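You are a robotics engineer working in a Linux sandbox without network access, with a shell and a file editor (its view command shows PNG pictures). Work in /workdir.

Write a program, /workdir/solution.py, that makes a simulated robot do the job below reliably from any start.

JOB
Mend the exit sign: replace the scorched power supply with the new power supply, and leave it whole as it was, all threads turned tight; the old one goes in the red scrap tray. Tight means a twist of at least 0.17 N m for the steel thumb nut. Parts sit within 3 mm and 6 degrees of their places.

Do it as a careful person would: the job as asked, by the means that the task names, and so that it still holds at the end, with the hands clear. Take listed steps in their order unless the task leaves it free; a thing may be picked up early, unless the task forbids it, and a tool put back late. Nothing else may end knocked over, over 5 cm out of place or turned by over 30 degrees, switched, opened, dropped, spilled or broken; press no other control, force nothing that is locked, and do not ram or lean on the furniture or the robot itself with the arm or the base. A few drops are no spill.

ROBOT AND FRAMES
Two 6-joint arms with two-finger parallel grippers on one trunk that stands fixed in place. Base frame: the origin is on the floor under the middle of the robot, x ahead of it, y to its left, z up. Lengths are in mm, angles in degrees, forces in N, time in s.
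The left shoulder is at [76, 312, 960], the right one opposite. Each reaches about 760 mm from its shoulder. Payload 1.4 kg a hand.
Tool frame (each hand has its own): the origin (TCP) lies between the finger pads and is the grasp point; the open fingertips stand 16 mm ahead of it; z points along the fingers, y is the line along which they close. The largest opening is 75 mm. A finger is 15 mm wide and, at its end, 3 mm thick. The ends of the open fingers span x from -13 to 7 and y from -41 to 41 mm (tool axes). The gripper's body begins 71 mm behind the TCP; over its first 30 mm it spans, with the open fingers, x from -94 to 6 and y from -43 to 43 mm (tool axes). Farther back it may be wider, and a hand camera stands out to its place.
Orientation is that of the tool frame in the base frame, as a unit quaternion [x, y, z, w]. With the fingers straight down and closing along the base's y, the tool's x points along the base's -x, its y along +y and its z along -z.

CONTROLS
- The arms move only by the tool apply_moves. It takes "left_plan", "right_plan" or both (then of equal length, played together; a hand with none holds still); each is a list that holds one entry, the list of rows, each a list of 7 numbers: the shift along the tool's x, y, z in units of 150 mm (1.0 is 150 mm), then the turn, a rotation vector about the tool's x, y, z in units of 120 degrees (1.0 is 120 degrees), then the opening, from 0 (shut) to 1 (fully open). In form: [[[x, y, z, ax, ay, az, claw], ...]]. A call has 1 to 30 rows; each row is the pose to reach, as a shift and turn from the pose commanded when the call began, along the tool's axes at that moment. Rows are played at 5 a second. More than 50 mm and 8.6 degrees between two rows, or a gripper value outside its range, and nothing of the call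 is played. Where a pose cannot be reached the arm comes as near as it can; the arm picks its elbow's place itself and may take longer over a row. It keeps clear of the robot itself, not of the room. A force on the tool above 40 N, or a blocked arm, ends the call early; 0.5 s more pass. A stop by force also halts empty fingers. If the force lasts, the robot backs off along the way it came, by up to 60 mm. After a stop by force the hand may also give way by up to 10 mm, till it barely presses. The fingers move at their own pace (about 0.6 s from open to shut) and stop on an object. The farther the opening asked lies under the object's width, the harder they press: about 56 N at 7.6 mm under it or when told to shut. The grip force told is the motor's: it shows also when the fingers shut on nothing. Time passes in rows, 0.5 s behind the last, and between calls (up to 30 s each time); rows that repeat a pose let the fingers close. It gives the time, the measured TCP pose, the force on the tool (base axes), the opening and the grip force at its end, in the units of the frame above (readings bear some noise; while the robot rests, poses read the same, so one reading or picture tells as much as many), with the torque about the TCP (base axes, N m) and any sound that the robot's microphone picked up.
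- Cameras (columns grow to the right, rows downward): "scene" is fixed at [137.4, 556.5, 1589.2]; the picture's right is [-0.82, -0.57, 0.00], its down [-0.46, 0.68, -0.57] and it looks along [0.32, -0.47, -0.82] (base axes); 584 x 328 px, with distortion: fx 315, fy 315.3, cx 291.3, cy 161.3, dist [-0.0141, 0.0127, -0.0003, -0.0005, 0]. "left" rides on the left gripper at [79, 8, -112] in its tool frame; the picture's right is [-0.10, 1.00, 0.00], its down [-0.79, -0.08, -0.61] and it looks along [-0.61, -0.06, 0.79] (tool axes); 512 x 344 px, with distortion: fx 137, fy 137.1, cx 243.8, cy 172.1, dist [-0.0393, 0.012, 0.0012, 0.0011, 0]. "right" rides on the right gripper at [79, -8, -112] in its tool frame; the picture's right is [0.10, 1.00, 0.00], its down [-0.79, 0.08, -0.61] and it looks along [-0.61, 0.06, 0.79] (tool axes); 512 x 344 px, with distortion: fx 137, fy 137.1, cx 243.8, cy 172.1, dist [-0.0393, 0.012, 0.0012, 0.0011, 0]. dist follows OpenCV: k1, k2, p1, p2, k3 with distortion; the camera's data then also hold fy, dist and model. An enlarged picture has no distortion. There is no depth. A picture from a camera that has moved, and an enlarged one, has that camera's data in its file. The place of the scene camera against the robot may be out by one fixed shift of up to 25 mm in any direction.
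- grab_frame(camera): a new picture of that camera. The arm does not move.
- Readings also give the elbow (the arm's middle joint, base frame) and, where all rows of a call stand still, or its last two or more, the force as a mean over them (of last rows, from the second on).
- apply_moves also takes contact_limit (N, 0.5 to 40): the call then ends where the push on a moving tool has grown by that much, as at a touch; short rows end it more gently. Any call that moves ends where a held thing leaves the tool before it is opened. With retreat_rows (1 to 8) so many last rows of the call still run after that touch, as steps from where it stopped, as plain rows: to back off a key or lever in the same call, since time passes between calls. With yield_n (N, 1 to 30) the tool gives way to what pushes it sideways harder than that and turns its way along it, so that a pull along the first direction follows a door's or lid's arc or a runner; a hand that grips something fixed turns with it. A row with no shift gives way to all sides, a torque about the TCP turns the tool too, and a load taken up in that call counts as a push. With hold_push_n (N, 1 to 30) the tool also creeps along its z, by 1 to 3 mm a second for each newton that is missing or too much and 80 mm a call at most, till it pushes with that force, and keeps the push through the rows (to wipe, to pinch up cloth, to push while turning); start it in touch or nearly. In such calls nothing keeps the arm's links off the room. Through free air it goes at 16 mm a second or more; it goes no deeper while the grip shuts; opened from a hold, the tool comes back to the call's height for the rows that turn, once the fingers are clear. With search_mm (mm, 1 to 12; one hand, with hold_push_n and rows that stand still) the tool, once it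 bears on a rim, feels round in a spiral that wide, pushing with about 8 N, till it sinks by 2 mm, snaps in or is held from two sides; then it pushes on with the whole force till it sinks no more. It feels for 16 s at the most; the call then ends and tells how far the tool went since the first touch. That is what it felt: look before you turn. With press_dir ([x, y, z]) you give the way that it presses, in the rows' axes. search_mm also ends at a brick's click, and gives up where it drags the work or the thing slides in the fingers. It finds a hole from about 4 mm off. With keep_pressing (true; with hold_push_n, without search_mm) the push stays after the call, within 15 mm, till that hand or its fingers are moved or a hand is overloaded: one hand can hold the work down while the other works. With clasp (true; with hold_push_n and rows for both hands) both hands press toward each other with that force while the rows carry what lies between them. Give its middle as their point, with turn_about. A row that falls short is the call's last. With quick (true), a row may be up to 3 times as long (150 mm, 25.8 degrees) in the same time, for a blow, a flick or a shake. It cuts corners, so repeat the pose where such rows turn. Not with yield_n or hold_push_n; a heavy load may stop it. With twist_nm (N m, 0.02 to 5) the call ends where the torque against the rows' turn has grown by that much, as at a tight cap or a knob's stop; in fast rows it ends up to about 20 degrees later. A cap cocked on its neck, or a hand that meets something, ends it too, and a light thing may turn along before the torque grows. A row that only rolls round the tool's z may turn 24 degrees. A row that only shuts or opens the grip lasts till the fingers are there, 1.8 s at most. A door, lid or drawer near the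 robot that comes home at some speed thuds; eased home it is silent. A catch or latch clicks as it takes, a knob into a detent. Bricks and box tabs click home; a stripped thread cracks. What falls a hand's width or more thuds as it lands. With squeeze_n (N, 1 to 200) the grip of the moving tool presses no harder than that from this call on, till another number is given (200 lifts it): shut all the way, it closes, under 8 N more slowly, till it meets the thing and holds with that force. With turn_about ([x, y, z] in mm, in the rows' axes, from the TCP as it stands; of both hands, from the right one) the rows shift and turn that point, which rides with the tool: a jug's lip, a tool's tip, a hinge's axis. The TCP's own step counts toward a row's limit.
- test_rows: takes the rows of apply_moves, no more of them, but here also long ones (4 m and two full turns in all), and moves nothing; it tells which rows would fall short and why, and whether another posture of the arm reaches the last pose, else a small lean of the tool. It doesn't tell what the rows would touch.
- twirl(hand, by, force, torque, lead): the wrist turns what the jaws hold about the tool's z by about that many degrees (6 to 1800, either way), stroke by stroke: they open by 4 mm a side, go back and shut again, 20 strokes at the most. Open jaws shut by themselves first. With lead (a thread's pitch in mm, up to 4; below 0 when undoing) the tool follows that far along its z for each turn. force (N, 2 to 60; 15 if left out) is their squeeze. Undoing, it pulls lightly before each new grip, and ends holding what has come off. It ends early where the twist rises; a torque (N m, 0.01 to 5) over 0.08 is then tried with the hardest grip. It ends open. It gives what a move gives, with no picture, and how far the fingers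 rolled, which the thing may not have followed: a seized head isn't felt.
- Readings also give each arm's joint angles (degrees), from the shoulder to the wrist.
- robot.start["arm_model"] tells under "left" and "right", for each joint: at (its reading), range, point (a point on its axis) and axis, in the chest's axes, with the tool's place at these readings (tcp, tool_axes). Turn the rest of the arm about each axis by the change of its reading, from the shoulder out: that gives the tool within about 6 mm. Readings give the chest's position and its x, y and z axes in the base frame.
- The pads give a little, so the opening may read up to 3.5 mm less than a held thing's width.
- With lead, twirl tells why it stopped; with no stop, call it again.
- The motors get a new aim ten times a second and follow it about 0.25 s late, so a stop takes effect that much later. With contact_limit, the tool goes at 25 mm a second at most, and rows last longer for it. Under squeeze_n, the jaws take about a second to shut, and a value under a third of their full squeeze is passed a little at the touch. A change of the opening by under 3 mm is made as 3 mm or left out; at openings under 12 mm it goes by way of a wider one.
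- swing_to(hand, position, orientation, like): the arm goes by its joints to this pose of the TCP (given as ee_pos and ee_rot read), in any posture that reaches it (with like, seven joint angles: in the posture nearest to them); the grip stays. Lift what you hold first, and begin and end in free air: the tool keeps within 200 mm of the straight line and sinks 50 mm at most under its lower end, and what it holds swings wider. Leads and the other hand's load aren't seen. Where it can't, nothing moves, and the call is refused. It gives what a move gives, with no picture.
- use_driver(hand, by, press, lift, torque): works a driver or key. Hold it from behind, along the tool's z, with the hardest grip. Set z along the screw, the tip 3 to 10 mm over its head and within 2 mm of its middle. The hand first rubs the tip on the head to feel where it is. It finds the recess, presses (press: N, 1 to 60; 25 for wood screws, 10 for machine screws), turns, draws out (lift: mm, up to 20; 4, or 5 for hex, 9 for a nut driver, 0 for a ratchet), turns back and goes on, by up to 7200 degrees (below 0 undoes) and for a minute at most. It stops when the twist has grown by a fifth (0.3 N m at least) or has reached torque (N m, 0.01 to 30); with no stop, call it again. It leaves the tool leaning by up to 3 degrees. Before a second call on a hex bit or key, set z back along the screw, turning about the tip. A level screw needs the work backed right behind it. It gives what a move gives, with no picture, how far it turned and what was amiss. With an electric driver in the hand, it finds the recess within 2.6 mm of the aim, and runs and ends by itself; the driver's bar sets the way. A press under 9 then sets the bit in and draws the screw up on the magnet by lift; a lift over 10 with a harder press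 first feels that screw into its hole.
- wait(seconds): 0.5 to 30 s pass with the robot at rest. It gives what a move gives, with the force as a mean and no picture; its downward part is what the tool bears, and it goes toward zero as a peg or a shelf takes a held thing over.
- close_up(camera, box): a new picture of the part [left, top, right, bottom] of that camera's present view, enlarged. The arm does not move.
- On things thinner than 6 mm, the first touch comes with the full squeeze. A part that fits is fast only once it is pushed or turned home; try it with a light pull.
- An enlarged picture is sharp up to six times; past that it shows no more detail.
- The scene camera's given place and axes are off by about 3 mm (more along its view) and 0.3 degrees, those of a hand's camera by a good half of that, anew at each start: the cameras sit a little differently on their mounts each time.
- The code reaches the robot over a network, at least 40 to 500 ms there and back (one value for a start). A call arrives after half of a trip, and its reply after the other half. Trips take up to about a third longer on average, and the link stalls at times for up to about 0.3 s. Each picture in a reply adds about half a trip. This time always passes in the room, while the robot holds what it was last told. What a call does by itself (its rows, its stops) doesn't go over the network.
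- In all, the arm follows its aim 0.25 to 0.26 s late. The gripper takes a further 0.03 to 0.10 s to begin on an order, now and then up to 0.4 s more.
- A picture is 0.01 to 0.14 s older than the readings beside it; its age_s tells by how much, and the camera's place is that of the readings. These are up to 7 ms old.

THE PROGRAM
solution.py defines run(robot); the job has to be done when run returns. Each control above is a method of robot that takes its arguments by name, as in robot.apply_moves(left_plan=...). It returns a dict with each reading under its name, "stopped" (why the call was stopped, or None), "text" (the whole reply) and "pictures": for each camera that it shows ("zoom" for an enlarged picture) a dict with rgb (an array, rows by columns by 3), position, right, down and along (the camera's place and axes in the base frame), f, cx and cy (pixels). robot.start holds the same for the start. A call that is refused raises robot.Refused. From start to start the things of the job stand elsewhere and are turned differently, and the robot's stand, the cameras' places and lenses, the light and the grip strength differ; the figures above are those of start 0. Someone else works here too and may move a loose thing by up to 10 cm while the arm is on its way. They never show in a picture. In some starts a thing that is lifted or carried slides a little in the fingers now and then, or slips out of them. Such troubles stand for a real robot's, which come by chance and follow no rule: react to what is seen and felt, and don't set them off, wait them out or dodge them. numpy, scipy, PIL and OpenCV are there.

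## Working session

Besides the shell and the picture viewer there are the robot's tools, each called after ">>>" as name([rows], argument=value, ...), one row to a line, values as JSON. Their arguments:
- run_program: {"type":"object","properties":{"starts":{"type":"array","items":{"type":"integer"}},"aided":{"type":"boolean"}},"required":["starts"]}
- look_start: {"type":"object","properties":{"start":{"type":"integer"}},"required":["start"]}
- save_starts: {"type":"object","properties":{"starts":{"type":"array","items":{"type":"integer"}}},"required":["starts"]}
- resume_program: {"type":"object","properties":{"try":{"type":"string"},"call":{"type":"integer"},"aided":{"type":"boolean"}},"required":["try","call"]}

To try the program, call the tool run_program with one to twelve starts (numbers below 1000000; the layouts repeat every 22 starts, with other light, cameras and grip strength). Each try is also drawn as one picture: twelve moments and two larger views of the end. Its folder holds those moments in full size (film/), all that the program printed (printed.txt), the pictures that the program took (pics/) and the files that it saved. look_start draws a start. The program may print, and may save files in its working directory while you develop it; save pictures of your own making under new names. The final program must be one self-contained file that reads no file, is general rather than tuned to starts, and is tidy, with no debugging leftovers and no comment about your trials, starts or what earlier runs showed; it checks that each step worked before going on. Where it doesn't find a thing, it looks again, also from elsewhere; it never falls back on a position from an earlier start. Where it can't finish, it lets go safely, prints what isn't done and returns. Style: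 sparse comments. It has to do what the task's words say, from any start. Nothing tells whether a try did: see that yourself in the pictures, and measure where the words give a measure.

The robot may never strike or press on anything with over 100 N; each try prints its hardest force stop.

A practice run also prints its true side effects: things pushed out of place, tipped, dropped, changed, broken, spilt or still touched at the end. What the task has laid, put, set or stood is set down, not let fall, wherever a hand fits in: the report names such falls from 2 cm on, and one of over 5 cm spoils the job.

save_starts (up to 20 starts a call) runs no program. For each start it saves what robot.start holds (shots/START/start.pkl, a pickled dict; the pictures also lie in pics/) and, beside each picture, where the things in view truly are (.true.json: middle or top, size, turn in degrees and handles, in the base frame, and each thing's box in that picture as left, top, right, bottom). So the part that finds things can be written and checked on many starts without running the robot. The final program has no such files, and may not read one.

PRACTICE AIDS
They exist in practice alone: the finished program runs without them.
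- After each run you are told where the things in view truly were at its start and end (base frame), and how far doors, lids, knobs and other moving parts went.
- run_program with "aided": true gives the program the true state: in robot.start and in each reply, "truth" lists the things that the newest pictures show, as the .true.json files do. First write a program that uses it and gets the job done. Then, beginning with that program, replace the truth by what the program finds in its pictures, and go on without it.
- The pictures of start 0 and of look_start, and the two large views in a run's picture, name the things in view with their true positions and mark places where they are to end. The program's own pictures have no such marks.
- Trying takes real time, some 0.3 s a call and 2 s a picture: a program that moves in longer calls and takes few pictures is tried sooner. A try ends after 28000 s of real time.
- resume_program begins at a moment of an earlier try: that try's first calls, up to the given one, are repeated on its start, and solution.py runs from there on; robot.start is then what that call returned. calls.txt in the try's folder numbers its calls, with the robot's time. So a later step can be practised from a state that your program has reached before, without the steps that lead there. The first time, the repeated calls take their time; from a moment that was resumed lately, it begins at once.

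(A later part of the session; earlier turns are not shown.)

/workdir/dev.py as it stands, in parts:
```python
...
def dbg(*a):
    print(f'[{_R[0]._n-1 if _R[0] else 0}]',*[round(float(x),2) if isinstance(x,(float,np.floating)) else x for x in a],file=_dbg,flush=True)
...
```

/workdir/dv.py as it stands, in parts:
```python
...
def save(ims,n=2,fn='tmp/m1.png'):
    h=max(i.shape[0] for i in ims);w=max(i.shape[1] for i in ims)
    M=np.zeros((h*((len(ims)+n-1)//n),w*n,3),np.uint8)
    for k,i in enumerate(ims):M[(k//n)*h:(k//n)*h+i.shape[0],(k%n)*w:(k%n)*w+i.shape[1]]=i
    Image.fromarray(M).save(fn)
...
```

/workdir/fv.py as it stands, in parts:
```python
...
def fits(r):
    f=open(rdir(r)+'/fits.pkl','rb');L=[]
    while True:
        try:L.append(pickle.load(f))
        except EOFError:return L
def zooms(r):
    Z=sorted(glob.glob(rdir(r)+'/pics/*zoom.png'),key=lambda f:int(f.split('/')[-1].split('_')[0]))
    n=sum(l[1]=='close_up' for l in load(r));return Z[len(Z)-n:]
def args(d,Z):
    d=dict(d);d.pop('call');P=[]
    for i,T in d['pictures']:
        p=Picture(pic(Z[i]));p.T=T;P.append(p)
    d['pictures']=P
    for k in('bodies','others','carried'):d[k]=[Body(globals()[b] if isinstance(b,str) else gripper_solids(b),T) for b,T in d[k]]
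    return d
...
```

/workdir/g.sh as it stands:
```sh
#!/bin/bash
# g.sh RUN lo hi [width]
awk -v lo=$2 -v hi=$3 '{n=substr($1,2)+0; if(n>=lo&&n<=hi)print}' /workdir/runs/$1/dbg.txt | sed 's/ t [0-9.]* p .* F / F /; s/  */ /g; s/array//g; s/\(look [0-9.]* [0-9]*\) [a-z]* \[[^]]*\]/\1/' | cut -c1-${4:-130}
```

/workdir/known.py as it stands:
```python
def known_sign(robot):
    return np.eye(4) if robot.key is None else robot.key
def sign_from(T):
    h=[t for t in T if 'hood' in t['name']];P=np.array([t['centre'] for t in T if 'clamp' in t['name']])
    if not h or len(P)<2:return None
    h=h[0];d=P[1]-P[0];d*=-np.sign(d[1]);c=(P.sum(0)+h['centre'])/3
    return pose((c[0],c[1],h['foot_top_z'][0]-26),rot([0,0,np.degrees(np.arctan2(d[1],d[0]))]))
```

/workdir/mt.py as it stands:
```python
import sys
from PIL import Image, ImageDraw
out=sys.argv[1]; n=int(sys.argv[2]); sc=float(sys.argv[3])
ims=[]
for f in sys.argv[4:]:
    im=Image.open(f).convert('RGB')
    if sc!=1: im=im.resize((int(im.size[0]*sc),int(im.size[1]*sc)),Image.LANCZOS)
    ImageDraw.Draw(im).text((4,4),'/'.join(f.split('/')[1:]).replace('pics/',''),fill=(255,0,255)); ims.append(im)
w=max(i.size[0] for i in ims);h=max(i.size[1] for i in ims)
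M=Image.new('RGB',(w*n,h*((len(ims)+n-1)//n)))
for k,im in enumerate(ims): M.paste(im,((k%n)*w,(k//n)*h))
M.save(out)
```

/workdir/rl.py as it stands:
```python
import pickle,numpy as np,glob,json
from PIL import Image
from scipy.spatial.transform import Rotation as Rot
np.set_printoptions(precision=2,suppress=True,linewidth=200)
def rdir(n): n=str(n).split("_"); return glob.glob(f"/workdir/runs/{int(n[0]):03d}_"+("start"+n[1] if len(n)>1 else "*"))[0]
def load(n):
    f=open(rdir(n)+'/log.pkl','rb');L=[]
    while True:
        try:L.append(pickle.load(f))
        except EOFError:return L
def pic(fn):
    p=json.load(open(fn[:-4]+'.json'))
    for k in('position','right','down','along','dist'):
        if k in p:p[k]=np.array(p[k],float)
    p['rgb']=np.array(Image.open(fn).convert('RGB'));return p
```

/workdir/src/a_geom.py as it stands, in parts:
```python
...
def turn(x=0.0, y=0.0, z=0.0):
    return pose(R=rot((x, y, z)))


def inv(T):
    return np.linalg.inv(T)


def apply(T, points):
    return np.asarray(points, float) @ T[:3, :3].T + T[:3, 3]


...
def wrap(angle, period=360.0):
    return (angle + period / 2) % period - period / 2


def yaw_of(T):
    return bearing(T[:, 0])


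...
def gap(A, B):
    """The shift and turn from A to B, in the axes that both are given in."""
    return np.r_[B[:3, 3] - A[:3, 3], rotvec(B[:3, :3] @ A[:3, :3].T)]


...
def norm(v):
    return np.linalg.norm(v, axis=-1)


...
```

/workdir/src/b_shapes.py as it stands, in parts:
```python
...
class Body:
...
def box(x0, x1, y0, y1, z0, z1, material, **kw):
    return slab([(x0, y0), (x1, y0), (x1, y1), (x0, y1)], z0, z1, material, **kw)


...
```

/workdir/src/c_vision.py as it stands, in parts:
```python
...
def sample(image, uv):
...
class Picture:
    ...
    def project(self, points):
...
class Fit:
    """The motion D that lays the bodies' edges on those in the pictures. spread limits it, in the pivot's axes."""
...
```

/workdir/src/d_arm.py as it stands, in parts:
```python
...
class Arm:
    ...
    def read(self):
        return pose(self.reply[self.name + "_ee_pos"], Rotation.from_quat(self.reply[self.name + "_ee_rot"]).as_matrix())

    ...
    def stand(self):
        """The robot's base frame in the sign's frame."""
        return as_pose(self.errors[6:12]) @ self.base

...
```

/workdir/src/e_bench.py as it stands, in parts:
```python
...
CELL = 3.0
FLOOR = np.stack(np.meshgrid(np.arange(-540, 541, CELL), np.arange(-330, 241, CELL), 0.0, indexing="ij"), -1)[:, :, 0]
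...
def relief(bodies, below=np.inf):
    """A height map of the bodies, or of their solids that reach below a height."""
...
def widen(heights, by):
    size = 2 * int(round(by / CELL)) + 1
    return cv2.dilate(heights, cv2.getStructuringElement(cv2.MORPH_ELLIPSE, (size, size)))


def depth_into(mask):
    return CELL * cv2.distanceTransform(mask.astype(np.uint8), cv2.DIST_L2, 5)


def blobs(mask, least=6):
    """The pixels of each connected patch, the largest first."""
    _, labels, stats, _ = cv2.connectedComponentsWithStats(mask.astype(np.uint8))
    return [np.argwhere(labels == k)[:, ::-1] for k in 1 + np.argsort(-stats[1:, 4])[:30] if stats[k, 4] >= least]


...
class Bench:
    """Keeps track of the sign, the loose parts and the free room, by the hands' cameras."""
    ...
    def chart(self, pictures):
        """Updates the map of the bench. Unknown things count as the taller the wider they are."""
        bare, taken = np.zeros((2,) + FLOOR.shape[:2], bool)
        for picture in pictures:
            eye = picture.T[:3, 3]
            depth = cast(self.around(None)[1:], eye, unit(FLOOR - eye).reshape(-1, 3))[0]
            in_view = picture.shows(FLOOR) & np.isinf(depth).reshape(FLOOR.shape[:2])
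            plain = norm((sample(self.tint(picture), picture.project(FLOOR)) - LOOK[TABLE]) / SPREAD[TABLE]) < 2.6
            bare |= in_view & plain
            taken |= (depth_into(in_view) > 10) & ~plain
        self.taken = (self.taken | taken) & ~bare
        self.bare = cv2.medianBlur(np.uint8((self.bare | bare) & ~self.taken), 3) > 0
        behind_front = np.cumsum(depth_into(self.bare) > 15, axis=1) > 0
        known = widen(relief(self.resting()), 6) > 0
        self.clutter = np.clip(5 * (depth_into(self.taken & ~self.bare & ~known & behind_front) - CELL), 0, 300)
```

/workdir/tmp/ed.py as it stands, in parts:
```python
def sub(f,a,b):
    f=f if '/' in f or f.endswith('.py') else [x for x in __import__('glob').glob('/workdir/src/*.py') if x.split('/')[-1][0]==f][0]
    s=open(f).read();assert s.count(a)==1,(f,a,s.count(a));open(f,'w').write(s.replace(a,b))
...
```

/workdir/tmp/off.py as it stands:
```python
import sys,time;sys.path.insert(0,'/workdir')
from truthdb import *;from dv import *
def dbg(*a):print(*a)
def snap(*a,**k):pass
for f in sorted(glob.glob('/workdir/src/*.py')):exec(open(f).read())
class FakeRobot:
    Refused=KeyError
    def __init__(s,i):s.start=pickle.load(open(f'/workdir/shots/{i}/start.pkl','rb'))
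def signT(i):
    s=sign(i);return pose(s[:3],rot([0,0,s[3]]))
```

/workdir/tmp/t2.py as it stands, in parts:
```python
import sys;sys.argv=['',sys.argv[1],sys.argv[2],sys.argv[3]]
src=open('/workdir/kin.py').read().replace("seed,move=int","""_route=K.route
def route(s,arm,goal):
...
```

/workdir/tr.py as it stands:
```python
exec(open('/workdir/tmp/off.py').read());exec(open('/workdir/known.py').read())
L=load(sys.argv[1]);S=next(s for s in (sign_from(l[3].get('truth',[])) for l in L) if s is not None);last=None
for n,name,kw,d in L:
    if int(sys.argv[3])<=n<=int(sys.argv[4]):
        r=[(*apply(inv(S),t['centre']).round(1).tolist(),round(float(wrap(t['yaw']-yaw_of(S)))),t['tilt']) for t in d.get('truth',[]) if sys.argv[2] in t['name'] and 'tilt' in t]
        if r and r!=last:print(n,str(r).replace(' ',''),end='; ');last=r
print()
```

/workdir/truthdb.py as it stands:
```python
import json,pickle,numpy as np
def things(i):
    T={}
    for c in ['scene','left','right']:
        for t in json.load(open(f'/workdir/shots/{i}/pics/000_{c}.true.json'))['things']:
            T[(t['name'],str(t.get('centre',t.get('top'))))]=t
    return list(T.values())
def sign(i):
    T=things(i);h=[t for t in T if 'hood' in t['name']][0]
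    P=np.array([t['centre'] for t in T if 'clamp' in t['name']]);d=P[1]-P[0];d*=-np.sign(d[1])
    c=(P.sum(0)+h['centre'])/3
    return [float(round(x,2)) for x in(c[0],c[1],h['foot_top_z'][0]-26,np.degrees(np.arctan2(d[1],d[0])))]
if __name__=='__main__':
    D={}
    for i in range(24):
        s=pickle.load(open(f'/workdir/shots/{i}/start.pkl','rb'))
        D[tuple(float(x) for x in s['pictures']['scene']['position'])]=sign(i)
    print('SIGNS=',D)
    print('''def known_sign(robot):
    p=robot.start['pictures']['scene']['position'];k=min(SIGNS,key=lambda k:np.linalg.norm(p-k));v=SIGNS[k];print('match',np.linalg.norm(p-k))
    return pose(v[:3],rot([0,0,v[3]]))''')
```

View /workdir/tmp/m1.png

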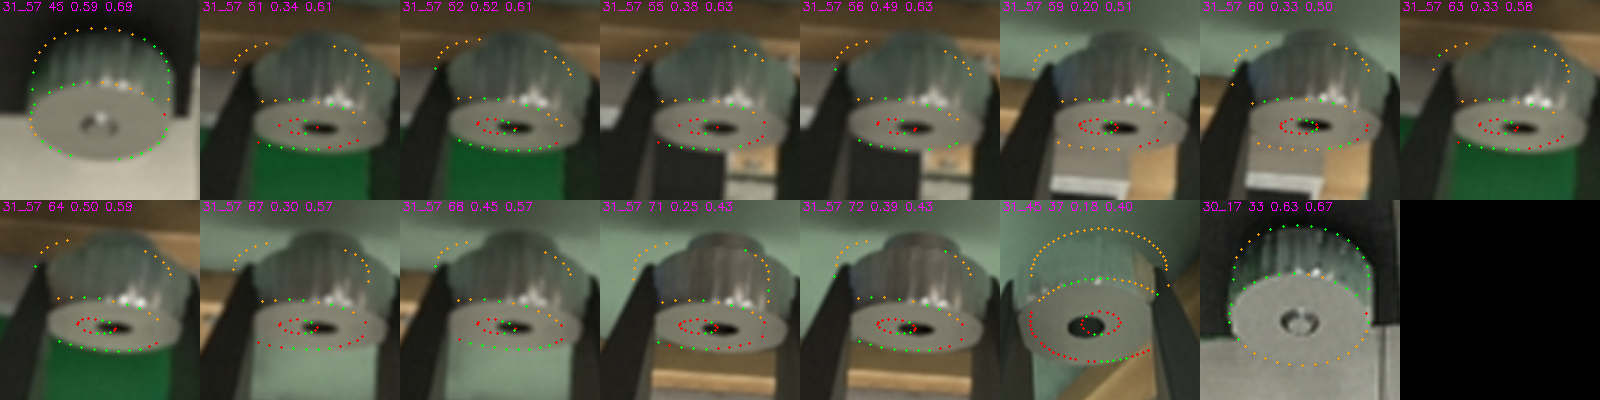

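```bash
cd /workdir && python3 mt.py tmp/m1.png 3 1.3 runs/032_start53/chart_18_survey.png $(for r in 031_start49 032_start50 032_start57 032_start44 032_start45 032_start47 032_start48 032_start52; do ls runs/$r/chart_* | sort -t_ -k3 -n | head -1; done); python3 - <<'E'
import json,glob,numpy as np
exec(open('/workdir/tmp/off.py').read());exec(open('/workdir/known.py').read())
for s in range(22):
    T=[]
    for f in glob.glob(f'/workdir/shots/{s}/**/*.true.json',recursive=True):
        d=json.load(open(f));d=d if isinstance(d,list) else d.get('things',d)
        for t in d:
            if not any(u['name']==t['name'] and u.get('centre')==t.get('centre') for u in T):T.append(t)
    S=sign_from(T)
    if S is None:print(s,'none');continue
    print(s,[(t['name'].split()[-1],apply(inv(S),t['centre']).round().astype(int).tolist()[:2],round(float(wrap(t['yaw']-yaw_of(S))))) for t in T if any(k in t['name'] for k in('leaflet','new','tray'))])
E
```

```text
Traceback (most recent call last):
  File "<stdin>", line 11, in <module>
KeyError: 'centre'
```

View /workdir/tmp/m1.png

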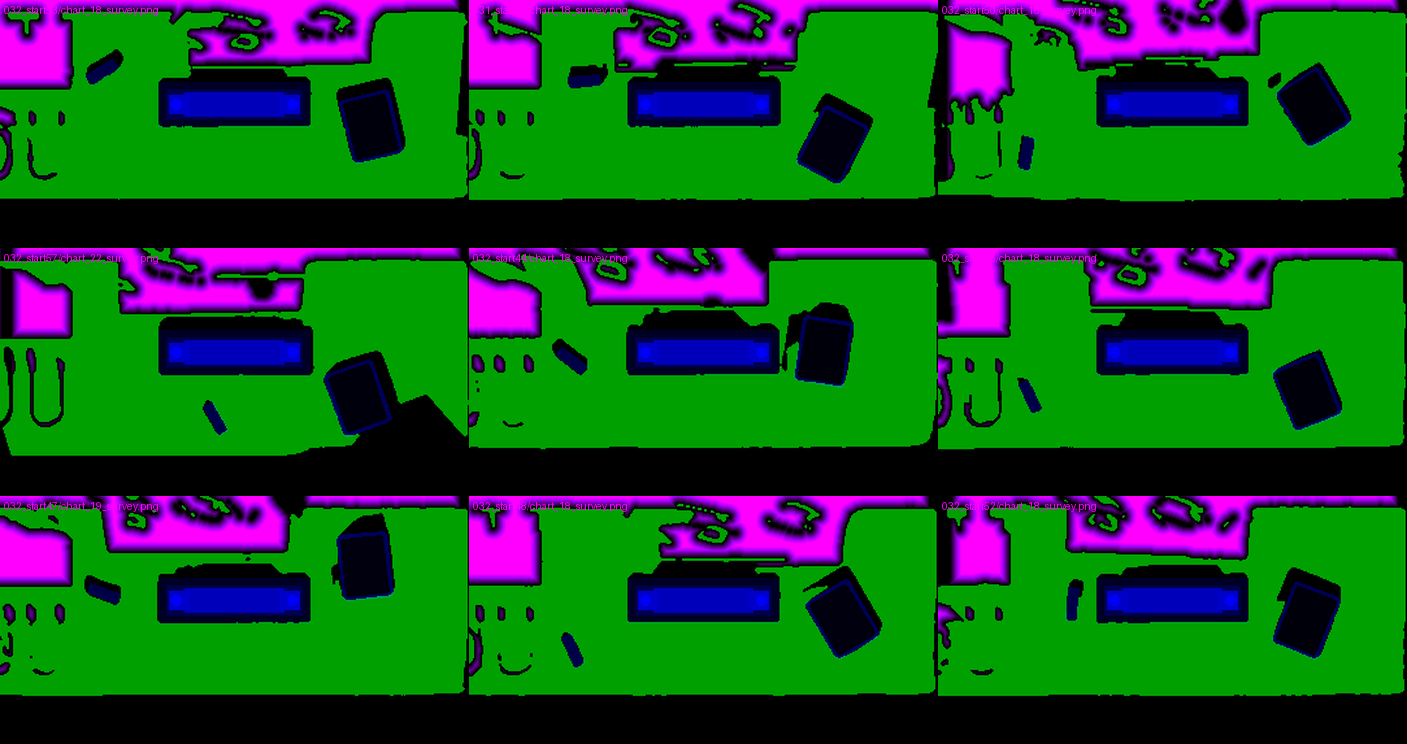

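```bash
cd /workdir && cat kin.py tmp/off.py tmp/ed.py fv.py
```

```text
"""offline kinematic dry run: python3 kin.py seed move layouts..."""
exec(open('/workdir/tmp/off.py').read())
import os
VERB=os.environ.get('V');LOG=[]
def dbg(*a):
    LOG.append(a)
    if VERB and a[0] in VERB.split(','):print(' ',*a)
def show(*a):pass
def tru(*a):return ''
def dump_chart(*a):pass
class R(FakeRobot):
    def wait(s,**k):return None
def play(s,commands,opening=None,**o):
    if opening is not None:s.opening=opening
    w=s.opening
    if w==0:w=min(J.parts,key=lambda p:norm(apply(p.T,(0,0,p.grip_height))-apply(s.tool,(0,0,10)))+1000*(p is not J.cur)).width-1
    s.reply[s.name+'_width']=w
def follow(s,path,**o):
    play(s,[],**o);s.q=s.q_command=path[-1];J.rows+=len(path)+5
    J.worst=min(J.worst,min((TRUNK.distance((inv(s.stand)@s.forward(q)[0]@BULGES.T).T[:,:3]).min() for q in path[::2])))
def swing(s,q):s.q=s.q_command=q;s.in_step=True
Arm.play,Arm.follow,Arm.swing=play,follow,swing
Arm.press=lambda *a:None
_take=Arm.take
Arm.take=lambda s,r:_take(s,dict(r)) if r else None
class K(Job):
    def calibrate(s,a):pass
    def find_sign(s,a):
        a.set_base(inv(s.S));a.errors[:6]=s.rng.normal(size=6)*(1,1,1.5,2,1.5,1.5);return True
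    def look(s,*a):pass
    def inspect(s,p):return True
    def feel_in(s,*a):pass
    def finish(s):
        for a in s.arms:s.withdraw(a)
    def spot(s,arm,p,w):
        if p is not s.tray:s.cur=p
        if p.over_home(p.T):p.T=shift(z=max(-p.lift,0))@p.T
        if s.move and p.T[2,3]<1 and w>8 and s.rng.random()<0.3:
            h=widen(s.heights([p]),8)
            for _ in range(200):
                d=s.rng.uniform(-100,100,2);T=shift(*d)@p.T@turn(z=s.rng.uniform(-30,30));P=apply(T,p.points)
                if 40<norm(d)<100 and h[cells(P)].max()==0 and s.bare[cells(P)].all():
                    p.T=T;s.move=0;dbg('TROUBLE',f'moved {p.name} {T[:2,3].round()} {round(yaw_of(T))}');raise Trouble('')
    def strokes(s,nut,way):
        nut.T=shift(z=5 if way>0 else 1)@nut.home
        for a in s.arms:a.reply[a.name+'_wrist_torque']=[0,0,0]
        for arm in super().strokes(nut,way):
            arm.reply[arm.name+'_wrist_torque']=[0,0,float(nut.lift<=0)]
            yield arm
    def survey(s):
        for a in s.arms:
            if not s.held(a):s.withdraw(a)
        if s.bare.any():return
        leaf=shift(s.rng.uniform(-40,40),130)
        for t in things(s.i):
            if 'centre' not in t or 'yaw' not in t:continue
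            T=inv(s.S)@pose(t['centre'])@turn(z=t['yaw']);T[2,3]=0
            if t['name']=='new power supply':s.new.T,s.new.found=T,True
            if t['name']=='red scrap tray':s.tray.T,s.tray.found=T@turn(z=90),True
            if 'leaflet' in t['name']:leaf=T
        s.clutter=np.clip(5*(depth_into(relief([Body([box(-215,215,-55,200,0,1,0)],leaf),Body([box(-540,-380,40,240,0,1,0)])])>0)-3),0,300)
        s.bare=(FLOOR[...,1]>-212)&(widen(s.heights(),3)==0)&(FLOOR[...,0]>-385)&(FLOOR[...,1]<200)&(apply(s.S,FLOOR)[...,0]>130)
seed,move=int(sys.argv[1]),int(sys.argv[2])
for i in list(map(int,sys.argv[3:])) or range(22):
    t=time.time();LOG.clear();J=K(R(i));J.i,J.S,J.rng,J.move,J.rows,J.worst=i,signT(i),np.random.default_rng(seed*100+i),move,0,999;res='ok'
    try:
        for name,*f in J.steps():J.attempt(*f)
    except Trouble as e:res='FAILED '+name
    print(i,res,'cpu',round(time.time()-t),'rows',J.rows,'trunk',round(J.worst),'cost',round(max(a[2] for a in LOG if a[0]=='plan')) if any(a[0]=='plan' for a in LOG) else '','legs',sum(len(a[4]) for a in LOG if a[0]=='plan'),'zmax',round(max([a[2] for a in LOG if a[0]=='route']+[0])),list(dict.fromkeys(str(a[1]) for a in LOG if a[0]=='TROUBLE' and str(a[1]))),flush=True)
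import sys,time;sys.path.insert(0,'/workdir')
from truthdb import *;from dv import *
def dbg(*a):print(*a)
def snap(*a,**k):pass
for f in sorted(glob.glob('/workdir/src/*.py')):exec(open(f).read())
class FakeRobot:
    Refused=KeyError
    def __init__(s,i):s.start=pickle.load(open(f'/workdir/shots/{i}/start.pkl','rb'))
def signT(i):
    s=sign(i);return pose(s[:3],rot([0,0,s[3]]))
def sub(f,a,b):
    f=f if '/' in f or f.endswith('.py') else [x for x in __import__('glob').glob('/workdir/src/*.py') if x.split('/')[-1][0]==f][0]
    s=open(f).read();assert s.count(a)==1,(f,a,s.count(a));open(f,'w').write(s.replace(a,b))
def between(f,a,b,new):
    f=[x for x in __import__('glob').glob('/workdir/src/*.py') if x.split('/')[-1][0]==f][0]
    s=open(f).read();assert s.count(a)==1,(f,a,s.count(a));i=s.index(a);j=s.index(b,i+1) if b else len(s);open(f,'w').write(s[:i]+new+s[j:])
exec(open('/workdir/tmp/off.py').read())
def fits(r):
    f=open(rdir(r)+'/fits.pkl','rb');L=[]
    while True:
        try:L.append(pickle.load(f))
        except EOFError:return L
def zooms(r):
    Z=sorted(glob.glob(rdir(r)+'/pics/*zoom.png'),key=lambda f:int(f.split('/')[-1].split('_')[0]))
    n=sum(l[1]=='close_up' for l in load(r));return Z[len(Z)-n:]
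def args(d,Z):
    d=dict(d);d.pop('call');P=[]
    for i,T in d['pictures']:
        p=Picture(pic(Z[i]));p.T=T;P.append(p)
    d['pictures']=P
    for k in('bodies','others','carried'):d[k]=[Body(globals()[b] if isinstance(b,str) else gripper_solids(b),T) for b,T in d[k]]
    return d
if __name__=='__main__':
    ims=[]
    for a in sys.argv[1:]:
        if a[0]=='r':L=fits(a[1:]);Z=zooms(a[1:]);r=a;continue
        d=args(L[int(a)],Z);F=Fit(**d)
        for p in d['pictures']:ims.append(draw(p,[F],1.5 if len(sys.argv)<7 else 1,f'{r} {a} {F.share:.2f} {F.count}'))
    save(ims,2 if len(sys.argv)<7 else 3)
```

```bash
cd /workdir && cp -r src old/src_0104c && python3 - <<'E'
exec(open('tmp/ed.py').read())
sub('e','''def blobs(mask, least=6):''','''def guess_heights(mask):
    """Unknown things count as the taller the wider they are, and broad ones behind the sign as rising to the back."""
    depth = depth_into(mask)
    broad = mask & (widen(depth, 24) > 12) & (FLOOR[..., 1] > 66)
    behind = CELL * np.cumsum(np.maximum.accumulate(broad, axis=1), axis=1, dtype=np.float32)
    return np.clip(5 * (np.maximum(depth, behind) - CELL), 0, 300)


def blobs(mask, least=6):''')
sub('e','''Updates the map of the bench. Unknown things count as the taller the wider they are.''','''Updates the map of the bench: where it is bare, and where other things stand.''')
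sub('e','''np.clip(5 * (depth_into(self.taken & ~self.bare & ~known & behind_front) - CELL), 0, 300)''','''guess_heights(self.taken & ~self.bare & ~known & behind_front)''')
sub('/workdir/kin.py','''np.clip(5*(depth_into(relief([Body([box(-215,215,-55,200,0,1,0)],leaf),Body([box(-540,-380,40,240,0,1,0)])])>0)-3),0,300)''','''guess_heights(relief([Body([box(-215,215,-55,200,0,1,0)],leaf),Body([box(-540,-372,40,240,0,1,0)])])>0)''')
E
cat > tmp/t7.py <<'E'
exec(open('/workdir/tmp/off.py').read())
ims=[]
for f in sorted(glob.glob('runs/03[12]*/chart_[12]?_*'))[:15]:
    im=cv2.imread(f)[::-1].transpose(1,0,2).copy()
    m=(widen(np.float32(im[...,2]>0),3)>0)&(im[...,1]==0)
    h=guess_heights(m);im[...,2]=np.clip(h,0,255);im[...,0]*=~m
    ims.append(im.transpose(1,0,2)[::-1])
ims+=[ims[0]*0]*(-len(ims)%4)
cv2.imwrite('tmp/m1.png',np.vstack([np.hstack(ims[i:i+4]) for i in range(0,len(ims),4)]))
E
python3 tmp/t7.py; nproc; for k in 0 1 2 3; do (python3 kin.py 1 0 $(seq $k 4 21) > tmp/kin$k.txt 2>&1 &) ; done; sleep 240; cat tmp/kin?.txt | sort -n
```

```text
2
0 ok cpu 90 rows 2059 trunk 85 cost 16 legs 17 zmax 281 []
1 ok cpu 72 rows 2074 trunk 93 cost 16 legs 17 zmax 282 []
2 ok cpu 57 rows 1952 trunk 87 cost 6 legs 15 zmax 298 []
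3 ok cpu 51 rows 1970 trunk 92 cost 9 legs 15 zmax 283 []
4 ok cpu 49 rows 2007 trunk 99 cost 4 legs 15 zmax 291 []
5 ok cpu 69 rows 2154 trunk 93 cost 25 legs 17 zmax 269 []
6 ok cpu 52 rows 1958 trunk 87 cost 7 legs 15 zmax 290 []
7 ok cpu 86 rows 2219 trunk 87 cost 15 legs 19 zmax 293 []
8 ok cpu 71 rows 2111 trunk 92 cost 13 legs 17 zmax 282 []
9 ok cpu 68 rows 2050 trunk 99 cost 15 legs 17 zmax 291 []
10 ok cpu 53 rows 1940 trunk 86 cost 7 legs 15 zmax 274 []
11 ok cpu 53 rows 1973 trunk 108 cost 3 legs 15 zmax 296 []
14 ok cpu 67 rows 2085 trunk 87 cost 12 legs 17 zmax 285 []
```

View /workdir/tmp/m1.png

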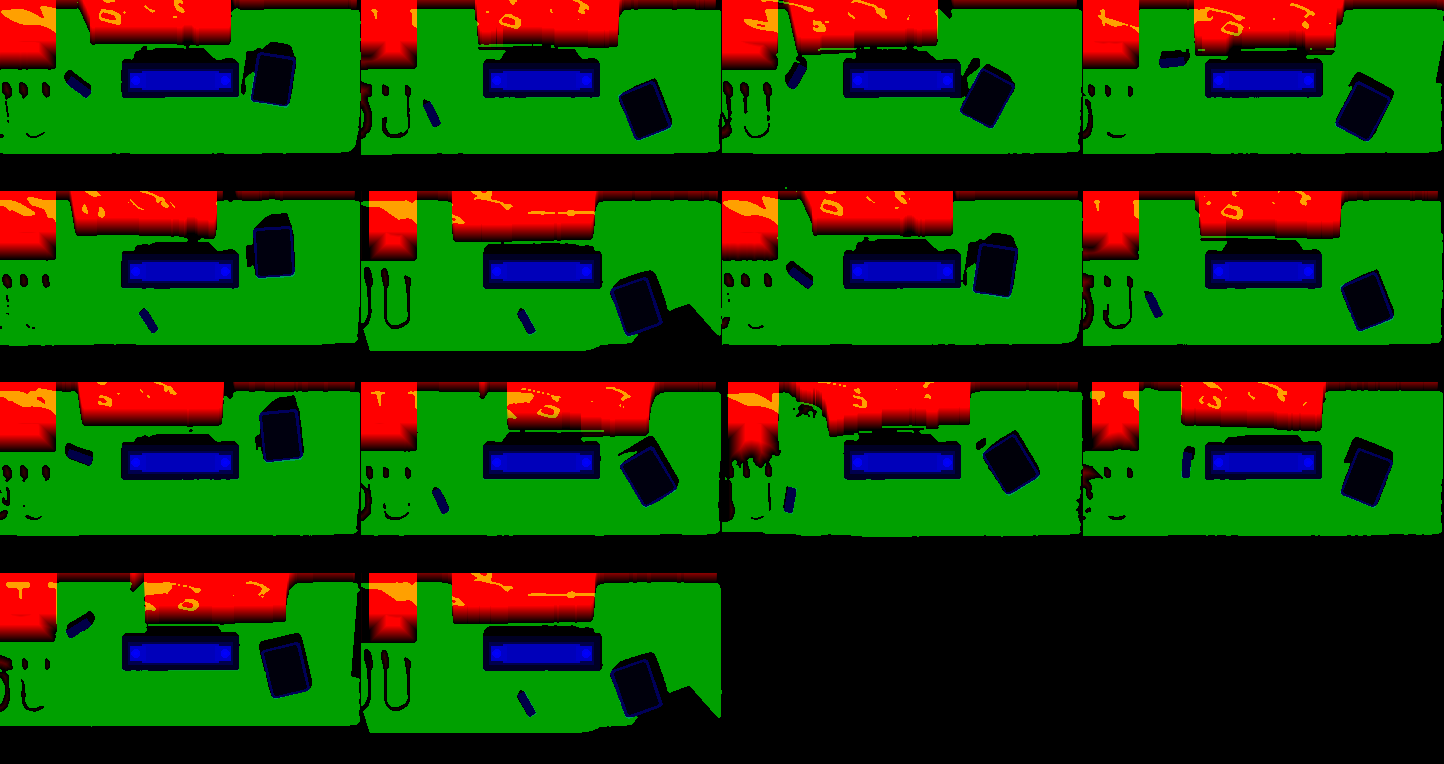

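```bash
cd /workdir && sleep 120; cat tmp/kin?.txt | sort -n | tail -10; cat tmp/t5.py dv.py
```

```text
12 ok cpu 54 rows 1954 trunk 99 cost 4 legs 15 zmax 297 []
13 ok cpu 45 rows 1878 trunk 58 cost 7 legs 15 zmax 283 []
14 ok cpu 67 rows 2085 trunk 87 cost 12 legs 17 zmax 285 []
15 ok cpu 54 rows 1922 trunk 88 cost 9 legs 15 zmax 292 []
16 ok cpu 47 rows 1939 trunk 95 cost 8 legs 15 zmax 292 []
17 ok cpu 52 rows 1976 trunk 61 cost 16 legs 17 zmax 287 []
18 ok cpu 83 rows 2213 trunk 87 cost 34 legs 19 zmax 299 []
19 ok cpu 77 rows 2019 trunk 87 cost 11 legs 17 zmax 282 []
20 ok cpu 29 rows 1947 trunk 84 cost 9 legs 15 zmax 282 []
21 ok cpu 39 rows 2091 trunk 94 cost 16 legs 17 zmax 289 []
import sys,re,collections;sys.path.insert(0,'/workdir')
exec(open('/workdir/fv.py').read().split("if __name__")[0])
N='TABLE WOOD ALU GREEN WHITE BLACK STEEL BLUE YELLOW BROWN RED FINGER HOLE MIRROR OTHER'.split()
S=collections.defaultdict(list);sh=[];ims=[]
for r in sys.argv[1:]:
    L=fits(r);Z=zooms(r)
    for k in re.findall(r'fit(\d+) \w+ thumb nut',open(rdir(r)+'/dbg.txt').read())[:22]:
        d=args(L[int(k)],Z);F=Fit(**d);sh.append(F.share)
        if not hasattr(F,'debug') or len(d['pictures'])>1:continue
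        e=F.debug[0][0];p=d['pictures'][0];T=F.D@d['bodies'][0].T;ps=p.pixel_size(T[:3,3])
        zz=apply(inv(T),apply(F.debug[1],e.points))[:,2]
        for i,o,g,er,f,z in zip(e.inner,e.outer,F.debug[2],F.debug[3],e.found,zz):S[N[i//2],N[o//2],'low' if z<5 else ''].append((g,er*ps if f else np.nan))
        if F.share<0.68 and len(ims)<24:
            c=p.project(apply(T,(0,0,10)));s=200/(36/ps);M=np.array([[s,0,100-s*c[0]],[0,s,100-s*c[1]]])
            im=cv2.warpAffine(p.rgb,M,(200,200),flags=cv2.INTER_CUBIC).clip(0,255).astype(np.uint8)
            for u,g,su in zip(p.project(apply(F.debug[1],e.points)),F.debug[2],e.sure):cv2.circle(im,tuple((u*s+M[:,2]).astype(int)),1,(0,255,0) if g else (255,0,0) if su else (255,160,0),-1)
            cv2.putText(im,f'{r} {k} {F.share:.2f} {ps:.2f}',(2,10),0,.4,(255,0,255));ims.append(im)
for k,v in sorted(S.items()):
    v=np.array(v)
    if len(v)>60:print(*k,len(v),v[:,0].mean().round(2),np.nanmedian(v[:,1]).round(2),end=' | ')
print(np.percentile(sh,[0,2,5,10,25,50]),len(sh));save(ims,8)
from rl import *
import cv2
def logfit(a):pass
def draw(P,fits,sc=2,text=''):
    im=cv2.resize(P.rgb.astype(np.uint8),None,fx=sc,fy=sc,interpolation=cv2.INTER_CUBIC)
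    for F in fits:
        if not hasattr(F,'debug'):continue
        edges,D,good,err=F.debug;k=0
        for e in edges:
            if e.picture is P:
                for a,g,s in zip(P.project(e.points@D[:3,:3].T+D[:3,3]),good[k:],e.sure):
                    cv2.circle(im,tuple(int(round(x*16)) for x in (a+.5)*sc-.5),int(8+5*sc),((0,255,255) if s else (0,120,255)) if g else ((255,0,0) if s else (255,160,0)),-1,cv2.LINE_AA,4)
            k+=len(e.points)
    cv2.putText(im,text,(4,14),0,0.45,(255,0,255),1,cv2.LINE_AA)
    return im
def save(ims,n=2,fn='tmp/m1.png'):
    h=max(i.shape[0] for i in ims);w=max(i.shape[1] for i in ims)
    M=np.zeros((h*((len(ims)+n-1)//n),w*n,3),np.uint8)
    for k,i in enumerate(ims):M[(k//n)*h:(k//n)*h+i.shape[0],(k%n)*w:(k%n)*w+i.shape[1]]=i
    Image.fromarray(M).save(fn)
def plot(x,y,title='',size=260,line=False):
    im=np.full((size,size if not line else 2*size,3),255,np.uint8);h,w=im.shape[:2]
    f=lambda v,V,n:(10+(v-V.min())/(np.ptp(V)+1e-9)*(n-20))
    x,y=np.asarray(x),np.asarray(y);X=f(x,x,w).astype(int);Y=h-f(y,y,h).astype(int)
    cv2.line(im,(int(f(0,x,w)),0),(int(f(0,x,w)),h),(200,200,200));cv2.line(im,(0,h-int(f(0,y,h))),(w,h-int(f(0,y,h))),(200,200,200))
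    for p in zip(X,Y):cv2.circle(im,tuple(map(int,p)),1,(0,0,200),-1)
    if line:cv2.polylines(im,[np.c_[X,Y].astype(np.int32)],False,(120,120,255))
    cv2.putText(im,f'{title} x{x.min():.2f}..{x.max():.2f} y{y.min():.2f}..{y.max():.2f}',(2,10),0,.36,(200,0,0));cv2.rectangle(im,(0,0),(w,h),(0,0,0));return im
```

```bash
cd /workdir && sed -i 's/\.read())\[:22\]:/.read()):/; s/ or len(d\[.pictures.\])>1:continue/:continue/; s/F.share<0.68 and/F.share<0.66 and/' tmp/t5.py && python3 tmp/t5.py 32_50 32_57 32_48 32_44 32_45 32_47 32_52 32_53
```

```text
HOLE STEEL  2767 1.0 -0.11 | MIRROR BLACK  355 0.61 0.58 | MIRROR BLACK low 1954 0.8 -0.26 | MIRROR FINGER low 82 0.89 0.24 | MIRROR TABLE  302 0.26 0.49 | MIRROR TABLE low 1459 0.85 -0.16 | MIRROR WOOD low 61 0.95 0.03 | STEEL ALU  174 0.63 0.01 | STEEL BLACK  712 0.7 0.24 | STEEL FINGER  169 0.83 -0.0 | STEEL GREEN  1058 0.96 -0.02 | STEEL MIRROR  2621 0.73 0.02 | STEEL OTHER  408 0.69 -0.02 | STEEL TABLE  1635 0.92 -0.01 | STEEL WHITE  232 0.96 -0.01 | STEEL WOOD  64 0.94 -0.0 | [0.42 0.51 0.63 0.76 0.85 0.92] 229
```

View /workdir/tmp/m1.png

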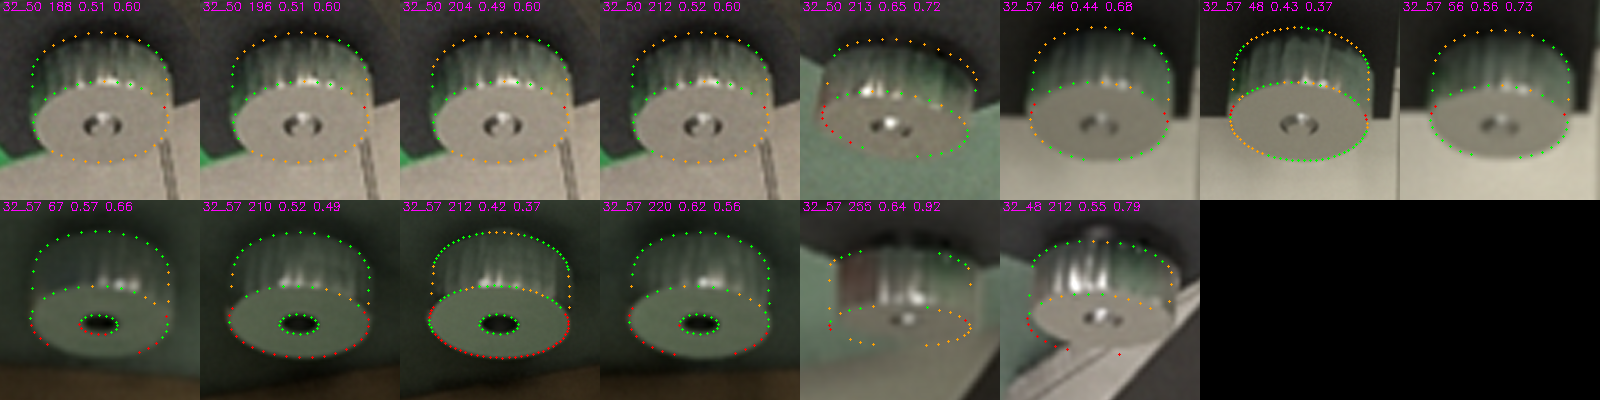

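```bash
cd /workdir && ./g.sh 032_start52 176 211 150 | grep -v "route\|find"; python3 tr.py 32_52 'new' 170 215; python3 - <<'E'
exec(open('/workdir/tmp/off.py').read())
L=load('32_52')
for n,name,kw,d in L:
    if n in(179,182,211):print(n,[t for t in d['truth'] if 'new' in t['name']],[k for k in d if 'left' not in k and 'right' not in k])
print(L[179][3]['text'][-300:])
E
```

```text
[176] fit110 look 0.99 298 [-0.37 0.05 0.16 0.22 -0.26 0.06]
[176] fit111 new supply 0.98 62 [ 0.05 -0.06 -0.13 -0.03 -0.27 -0.1 ]
[176] sunk 4.17 [ 0.27 0.05 -1.23 0.43 0.29 -0.13]
[177] down [-1.21 0.71 2.32 0.26 0.46 -0.33] F [6.1, 4.1, 1.5] T [-0.06, 0.04, 0.01] w 23.4 28.0 
[178] push 10 [-0.13 -1.81 -1.63 0.14 -0.15 -0.32] F [-1.5, -0.7, 12.4] T [0.09, -0.08, 0.02] w 23.4 27.9 
[179] !! apply_moves snap None None
[179] push 18 [ 1.83 -5.08 -5.96 -0.09 -0.53 -0.29] F [1.4, -0.1, 22.3] T [0.04, 0.03, 0.09] w 23.5 27.6 ('heard', 'snap')
[182] fit112 look 0.96 324 [ 1.5 0.38 -1.21 0.12 -0.27 -0.1 ]
[182] fit113 new supply 1.0 88 [ 0.22 0.63 -1.75 -0.28 0.23 -0.43]
[182] seated [-2.24 0.19 -1.39 0.42 0.89 -0.73] [([-0.3, -0.3, 33.0], 0, 0)]
[182] TROUBLE the new supply does not sit in its place
[187] fit114 look 0.83 381 [ 1.09 0.55 -0.01 -0.12 -0.05 -0.22]
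[188] fit116 look 0.89 378 [-0.95 0.08 0.18 0.02 0.18 0.11]
[190] plan new supply 0.0 0 [('left', ([-3., -0., 26.]), 20, ([0., 0.]), 0, -90)]
[193] fit117 look 0.95 329 [-1.56 0.61 -0.59 0.14 0.21 0.18]
[193] fit118 new supply 0.96 101 [ 0.41 0.12 2.56 -0.17 0.14 0.45]
[195] fit119 look 0.94 290 [-0.08 0.11 0.11 0.21 0.19 0.01]
[195] fit120 new supply 0.95 83 [ 0.26 -0.03 -0.42 0.02 -0.23 0.38]
[195] reach new supply [-0.64 0.91 -0.64]
[199] fit121 look 0.97 298 [ 0.23 -0.68 -1.64 0.18 0.21 -0.12]
[199] fit122 new supply 0.92 61 [ 0.6 -0.07 0.52 -0.03 -0.53 -0.01]
[202] fit123 look 0.97 305 [-0.57 0.42 0.03 0.27 0.17 -0.07]
[202] fit124 new supply 0.96 64 [ 0.6 -0.07 -0.35 -0.02 -0.36 0.07]
[202] sunk 4.61 [ 0.98 -0.02 -0.79 0.22 -0.13 0.14]
[203] down [-0.16 -0.27 0.09 -0.07 0.07 -0.26] F [2.8, -0.6, 4.6] T [0.09, 0.19, -0.18] w 23.4 27.4 
[204] push 10 [-1.09 -0.93 -2.64 -0.29 0.31 -0.2 ] F [2.3, -2.0, 12.4] T [-0.01, 0.22, -0.04] w 23.4 27.1 
[205] push 18 [-1.74 -3.2 -6.14 -0.42 0.29 -0.37] F [1.1, -0.2, 21.0] T [0.08, 0.34, 0.01] w 23.5 27.8 
[206] push 26 [ -3.21 -7.57 -13.92 -1.14 0.72 -0.53] F [2.1, -1.7, 29.2] T [-0.02, 0.3, -0.02] w 23.5 27.8 
[207] push 32 [ -2.42 -9.22 -17.99 -1.22 0.61 -0.68] F [1.5, -0.1, 35.9] T [-0.06, 0.57, 0.0] w 23.6 28.9 
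[210] fit125 look 0.97 336 [-1.15 -0.17 -1.33 0.13 0.22 0.08]
[210] fit126 new supply 0.99 88 [ 0.48 0.38 1.41 -0.28 0.3 0.27]
[210] seated [ 0.54 0.07 -0.81 0.24 -0.03 -0.17] [([-0.3, -0.3, 33.0], 0, 0)]
[210] CKPT s8_
[210] DONE put in the new supply cpu 46.39 time 689.4
[210] plan hood 0.21 0 [('left', ([-13., -0., 33.]), 20, ([0., 0.]), 0, -90)]
170 [(-1.4,-114.4,12.0,-90,0)]; 171 [(-1.4,-115.4,25.0,-90,0)]; 172 [(2.5,-4.4,45.0,0,1)]; 174 [(1.7,-0.4,41.0,0,1)]; 175 [(0.7,-0.4,34.0,0,1)]; 177 [(-0.3,-0.3,34.0,0,0)]; 179 [(-0.3,-0.3,33.0,0,0)]; 
179 [{'name': 'new power supply', 'centre': [490.0, 25.0, 773.0], 'size': [74.0, 24.0, 24.0], 'yaw': -88.0, 'tilt': 0, 'foot_top_z': [761.0, 785.0]}] ['stopped', 'text', 'time', 'chest position', 'chest axes', 'heard', 'truth']
182 [{'name': 'new power supply', 'centre': [490.0, 25.0, 773.0], 'size': [74.0, 24.0, 24.0], 'yaw': -88.0, 'tilt': 0, 'foot_top_z': [761.0, 785.0]}] ['stopped', 'text', '1.66 times; it has an f, cx and cy of its own', 'truth']
211 [{'name': 'new power supply', 'centre': [490.0, 25.0, 773.0], 'size': [74.0, 24.0, 24.0], 'yaw': -88.0, 'tilt': 0, 'foot_top_z': [761.0, 785.0]}] ['stopped', 'text', 'time', 'chest position', 'chest axes', 'truth']
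_grasp_force: 27.6
right_joint angles: [31.7, 61.6, 0.0, 57.2, 49.5, 65.9, -55.8]
right_elbow: [274.9, -167.1, 1085.1]
right joints allow a turn about the tool's z of: [180.0, -60.0]
chest position: [-0.4, 0.1, 960.1]
chest axes: [[1.0, 0.0, 0.0003], [0.0, 1.0, 0.0], [-0.0003, 0.0, 1.0]]
heard: snap
```

```bash
cd /workdir && python3 - <<'E'
exec(open('/workdir/tmp/off.py').read())
for r in sorted(glob.glob('runs/03[0-2]*')):
    k=r.split('/')[1];k=f'{int(k[:3])}_{k.split("start")[1]}'
    L=load(k)
    for i,(n,name,kw,d) in enumerate(L):
        if d.get('heard')=='pop':
            a='left' if 'left_plan' in kw else 'right'
            print(k,n,[(len(l[2][a+'_plan'][0]),l[3][a+'_ee_pos'][2],l[3][a+'_contact_force'][2],l[3].get('heard','')) for l in L[i-2:i+2] if a+'_plan' in l[2]])
E
```

```text
30_17 150 [(1, 787.6, 0.8, ''), (6, 806.5, -2.2, 'pop'), (26, 809.7, 0.5, '')]
30_20 155 [(1, 793.3, -0.1, ''), (6, 795.0, -8.3, ''), (28, 814.7, 0.5, 'pop')]
31_44 151 [(1, 800.2, 3.0, ''), (6, 820.4, -2.1, 'pop'), (25, 824.5, 0.9, '')]
31_45 156 [(1, 791.6, 0.5, ''), (6, 807.4, -1.8, 'pop'), (28, 807.1, -0.4, '')]
31_46 143 [(1, 790.6, 2.6, ''), (7, 810.0, -2.0, 'pop'), (23, 813.0, 0.1, '')]
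31_49 154 [(1, 789.1, 0.4, ''), (7, 807.5, -2.0, 'pop'), (28, 808.2, 0.5, '')]
31_51 146 [(1, 785.1, -0.2, ''), (6, 787.6, -8.6, ''), (27, 798.6, 1.2, 'pop')]
32_44 183 [(1, 801.2, 0.7, ''), (6, 821.9, -1.2, 'pop'), (26, 815.7, 0.0, '')]
32_45 151 [(1, 787.1, -0.3, ''), (6, 789.5, -8.5, ''), (29, 803.7, 0.6, 'pop')]
32_47 147 [(1, 778.7, 1.1, ''), (6, 794.5, -1.6, 'pop'), (23, 795.7, -0.6, '')]
32_48 147 [(1, 774.9, 1.6, ''), (6, 776.8, -9.5, ''), (30, 794.0, -0.7, 'pop')]
32_50 145 [(1, 784.5, -0.2, ''), (6, 800.5, -2.2, 'pop'), (24, 799.3, 0.1, '')]
32_52 147 [(1, 784.3, 0.9, ''), (7, 786.6, -11.4, ''), (30, 803.4, -0.1, 'pop')]
32_53 147 [(1, 776.9, 1.8, ''), (7, 778.7, -10.4, ''), (30, 796.0, 1.4, 'pop')]
32_57 176 [(1, 783.0, 0.8, ''), (7, 783.5, -12.1, ''), (27, 804.0, 0.2, 'pop')]
```

```bash
cd /workdir && cat > tmp/t8.py <<'E'
import sys,re,collections;sys.path.insert(0,'/workdir')
exec(open('/workdir/fv.py').read().split("if __name__")[0])
np.set_printoptions(precision=1,suppress=True,linewidth=200)
B=Bench(FakeRobot(0));R=collections.defaultdict(list)
for r in '32_44 32_45 32_47 32_48 32_50 32_52 32_53 32_57 31_44 31_46 31_49 31_51 30_17 30_20'.split():
    L=fits(r);Z=zooms(r)
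    for k,name in re.findall(r'fit(\d+) ([a-z ]+) [\d.]+ \d+ .*\n.*seated',open(rdir(r)+'/dbg.txt').read()):
        if 'nut' in name:continue
        p=next(p for p in B.parts if p.name==name)
        d=args(L[int(k)],Z);F=Fit(**d);a=gap(p.home,F.D@d['bodies'][0].T)
        d['bodies'][0].T=d['pivot']=p.home;d['spread']=(.6,.6,2,1,1,3);d['within']=5
        G=Fit(**d);b=gap(p.home,G.D@p.home);R[name.split()[-1]].append(np.r_[a[:3],F.share,b[:3],G.share,norm(b[3:])])
for k,v in R.items():
    v=np.array(v);print(k,norm(v[:,:3]),'\n',norm(v[:,4:7]),'\n z',v[:,6],'\n ang',v[:,8],(v[:,7]-v[:,3]).min().round(2))
E
python3 tmp/t8.py
```

```text
supply [2.2 1.6 0.3 2.2 0.8 2.6 1.  0.9 1.1 1.3 1.2 0.9 2.3 0.7 0.8] 
 [0.2 0.3 0.1 0.2 0.2 0.2 0.4 0.2 0.6 0.2 0.5 0.2 0.2 0.2 0.1] 
 z [-0.1 -0.3 -0.   0.1  0.1 -0.1 -0.4 -0.1 -0.5 -0.1 -0.5  0.2  0.1 -0.1  0.1] 
 ang [0.2 0.3 0.2 0.1 0.1 0.6 0.2 0.3 0.3 0.3 0.4 0.2 0.4 0.1 0.2] -0.02
hood [1.1 1.1 1.5 2.1 1.6 1.6 1.  1.3 1.1 1.  1.9 0.6 0.8 1.2] 
 [0.9 0.8 0.7 1.5 1.4 1.  0.9 1.2 0.9 0.6 1.2 0.5 0.7 1.1] 
 z [ 0.1  0.5  0.5 -0.   1.4 -0.5 -0.9 -1.1 -0.3 -0.4  0.3 -0.2 -0.6  0.5] 
 ang [0.3 0.2 0.5 0.4 0.2 0.6 0.1 0.3 0.2 0.1 0.4 0.2 0.3 0.3] -0.04
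clamp [0.9 0.7 0.8 0.6 1.  0.5 0.8 1.1 0.8 0.7 0.9 1.4 1.1 0.8 1.4 1.  0.9 1.  0.4 1.1 1.4 0.5 0.9 0.7 0.7 0.6 1.2] 
 [0.8 0.6 0.5 0.7 0.8 0.4 0.7 1.  0.8 0.5 0.5 0.9 0.6 0.5 1.1 1.  0.7 0.6 0.4 1.  0.6 0.4 0.6 0.3 0.6 0.6 1. ] 
 z [ 0.7  0.3 -0.3  0.3  0.1 -0.3  0.5  0.8  0.6  0.2 -0.2 -0.6 -0.3  0.1 -1.  -0.9  0.2 -0.4 -0.3  0.4 -0.6  0.1 -0.4 -0.2 -0.5  0.4 -0.6] 
 ang [0.6 0.4 0.5 0.3 0.8 0.3 0.6 0.8 0.6 0.4 0.6 0.4 0.8 0.5 0.9 0.3 0.5 0.5 0.3 0.9 0.2 0.7 0.4 0.5 0.3 0.6 0.4] -0.02
```

```bash
cd /workdir && cat > tmp/t9.py <<'E'
import sys,re,collections;sys.path.insert(0,'/workdir')
exec(open('/workdir/fv.py').read().split("if __name__")[0])
ims=[];A=[]
for r in sys.argv[1:]:
    L=fits(r);Z=zooms(r)
    for k,u,l in re.findall(r'fit(\d+) find new supply .*\n.*label ([\d.]+) ([\d.]+)',open(rdir(r)+'/dbg.txt').read()):
        d=args(L[int(k)],Z);F=Fit(**d);T=F.D@d['bodies'][0].T@turn(z=180*(float(u)>float(l)));p=d['pictures'][0]
        x,y=np.meshgrid(np.arange(-39,39.01,.25),np.arange(14,-14.01,-.25))
        im=sample(p.rgb,p.project(apply(T,np.stack([x,y,x*0+24],-1))));A.append(im);im=im.astype(np.uint8).copy()
        cv2.putText(im,f'{r} {float(u)-float(l):.2f}',(2,10),0,.4,(255,0,255));ims.append(im)
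save(ims,4);np.save('tmp/labels.npy',A)
E
python3 tmp/t9.py 32_44 32_45 32_47 32_48 32_50 32_52 32_53 32_57 31_44 31_46 31_49 31_51 30_17 30_20 29_18
```

```text
(no output)
```

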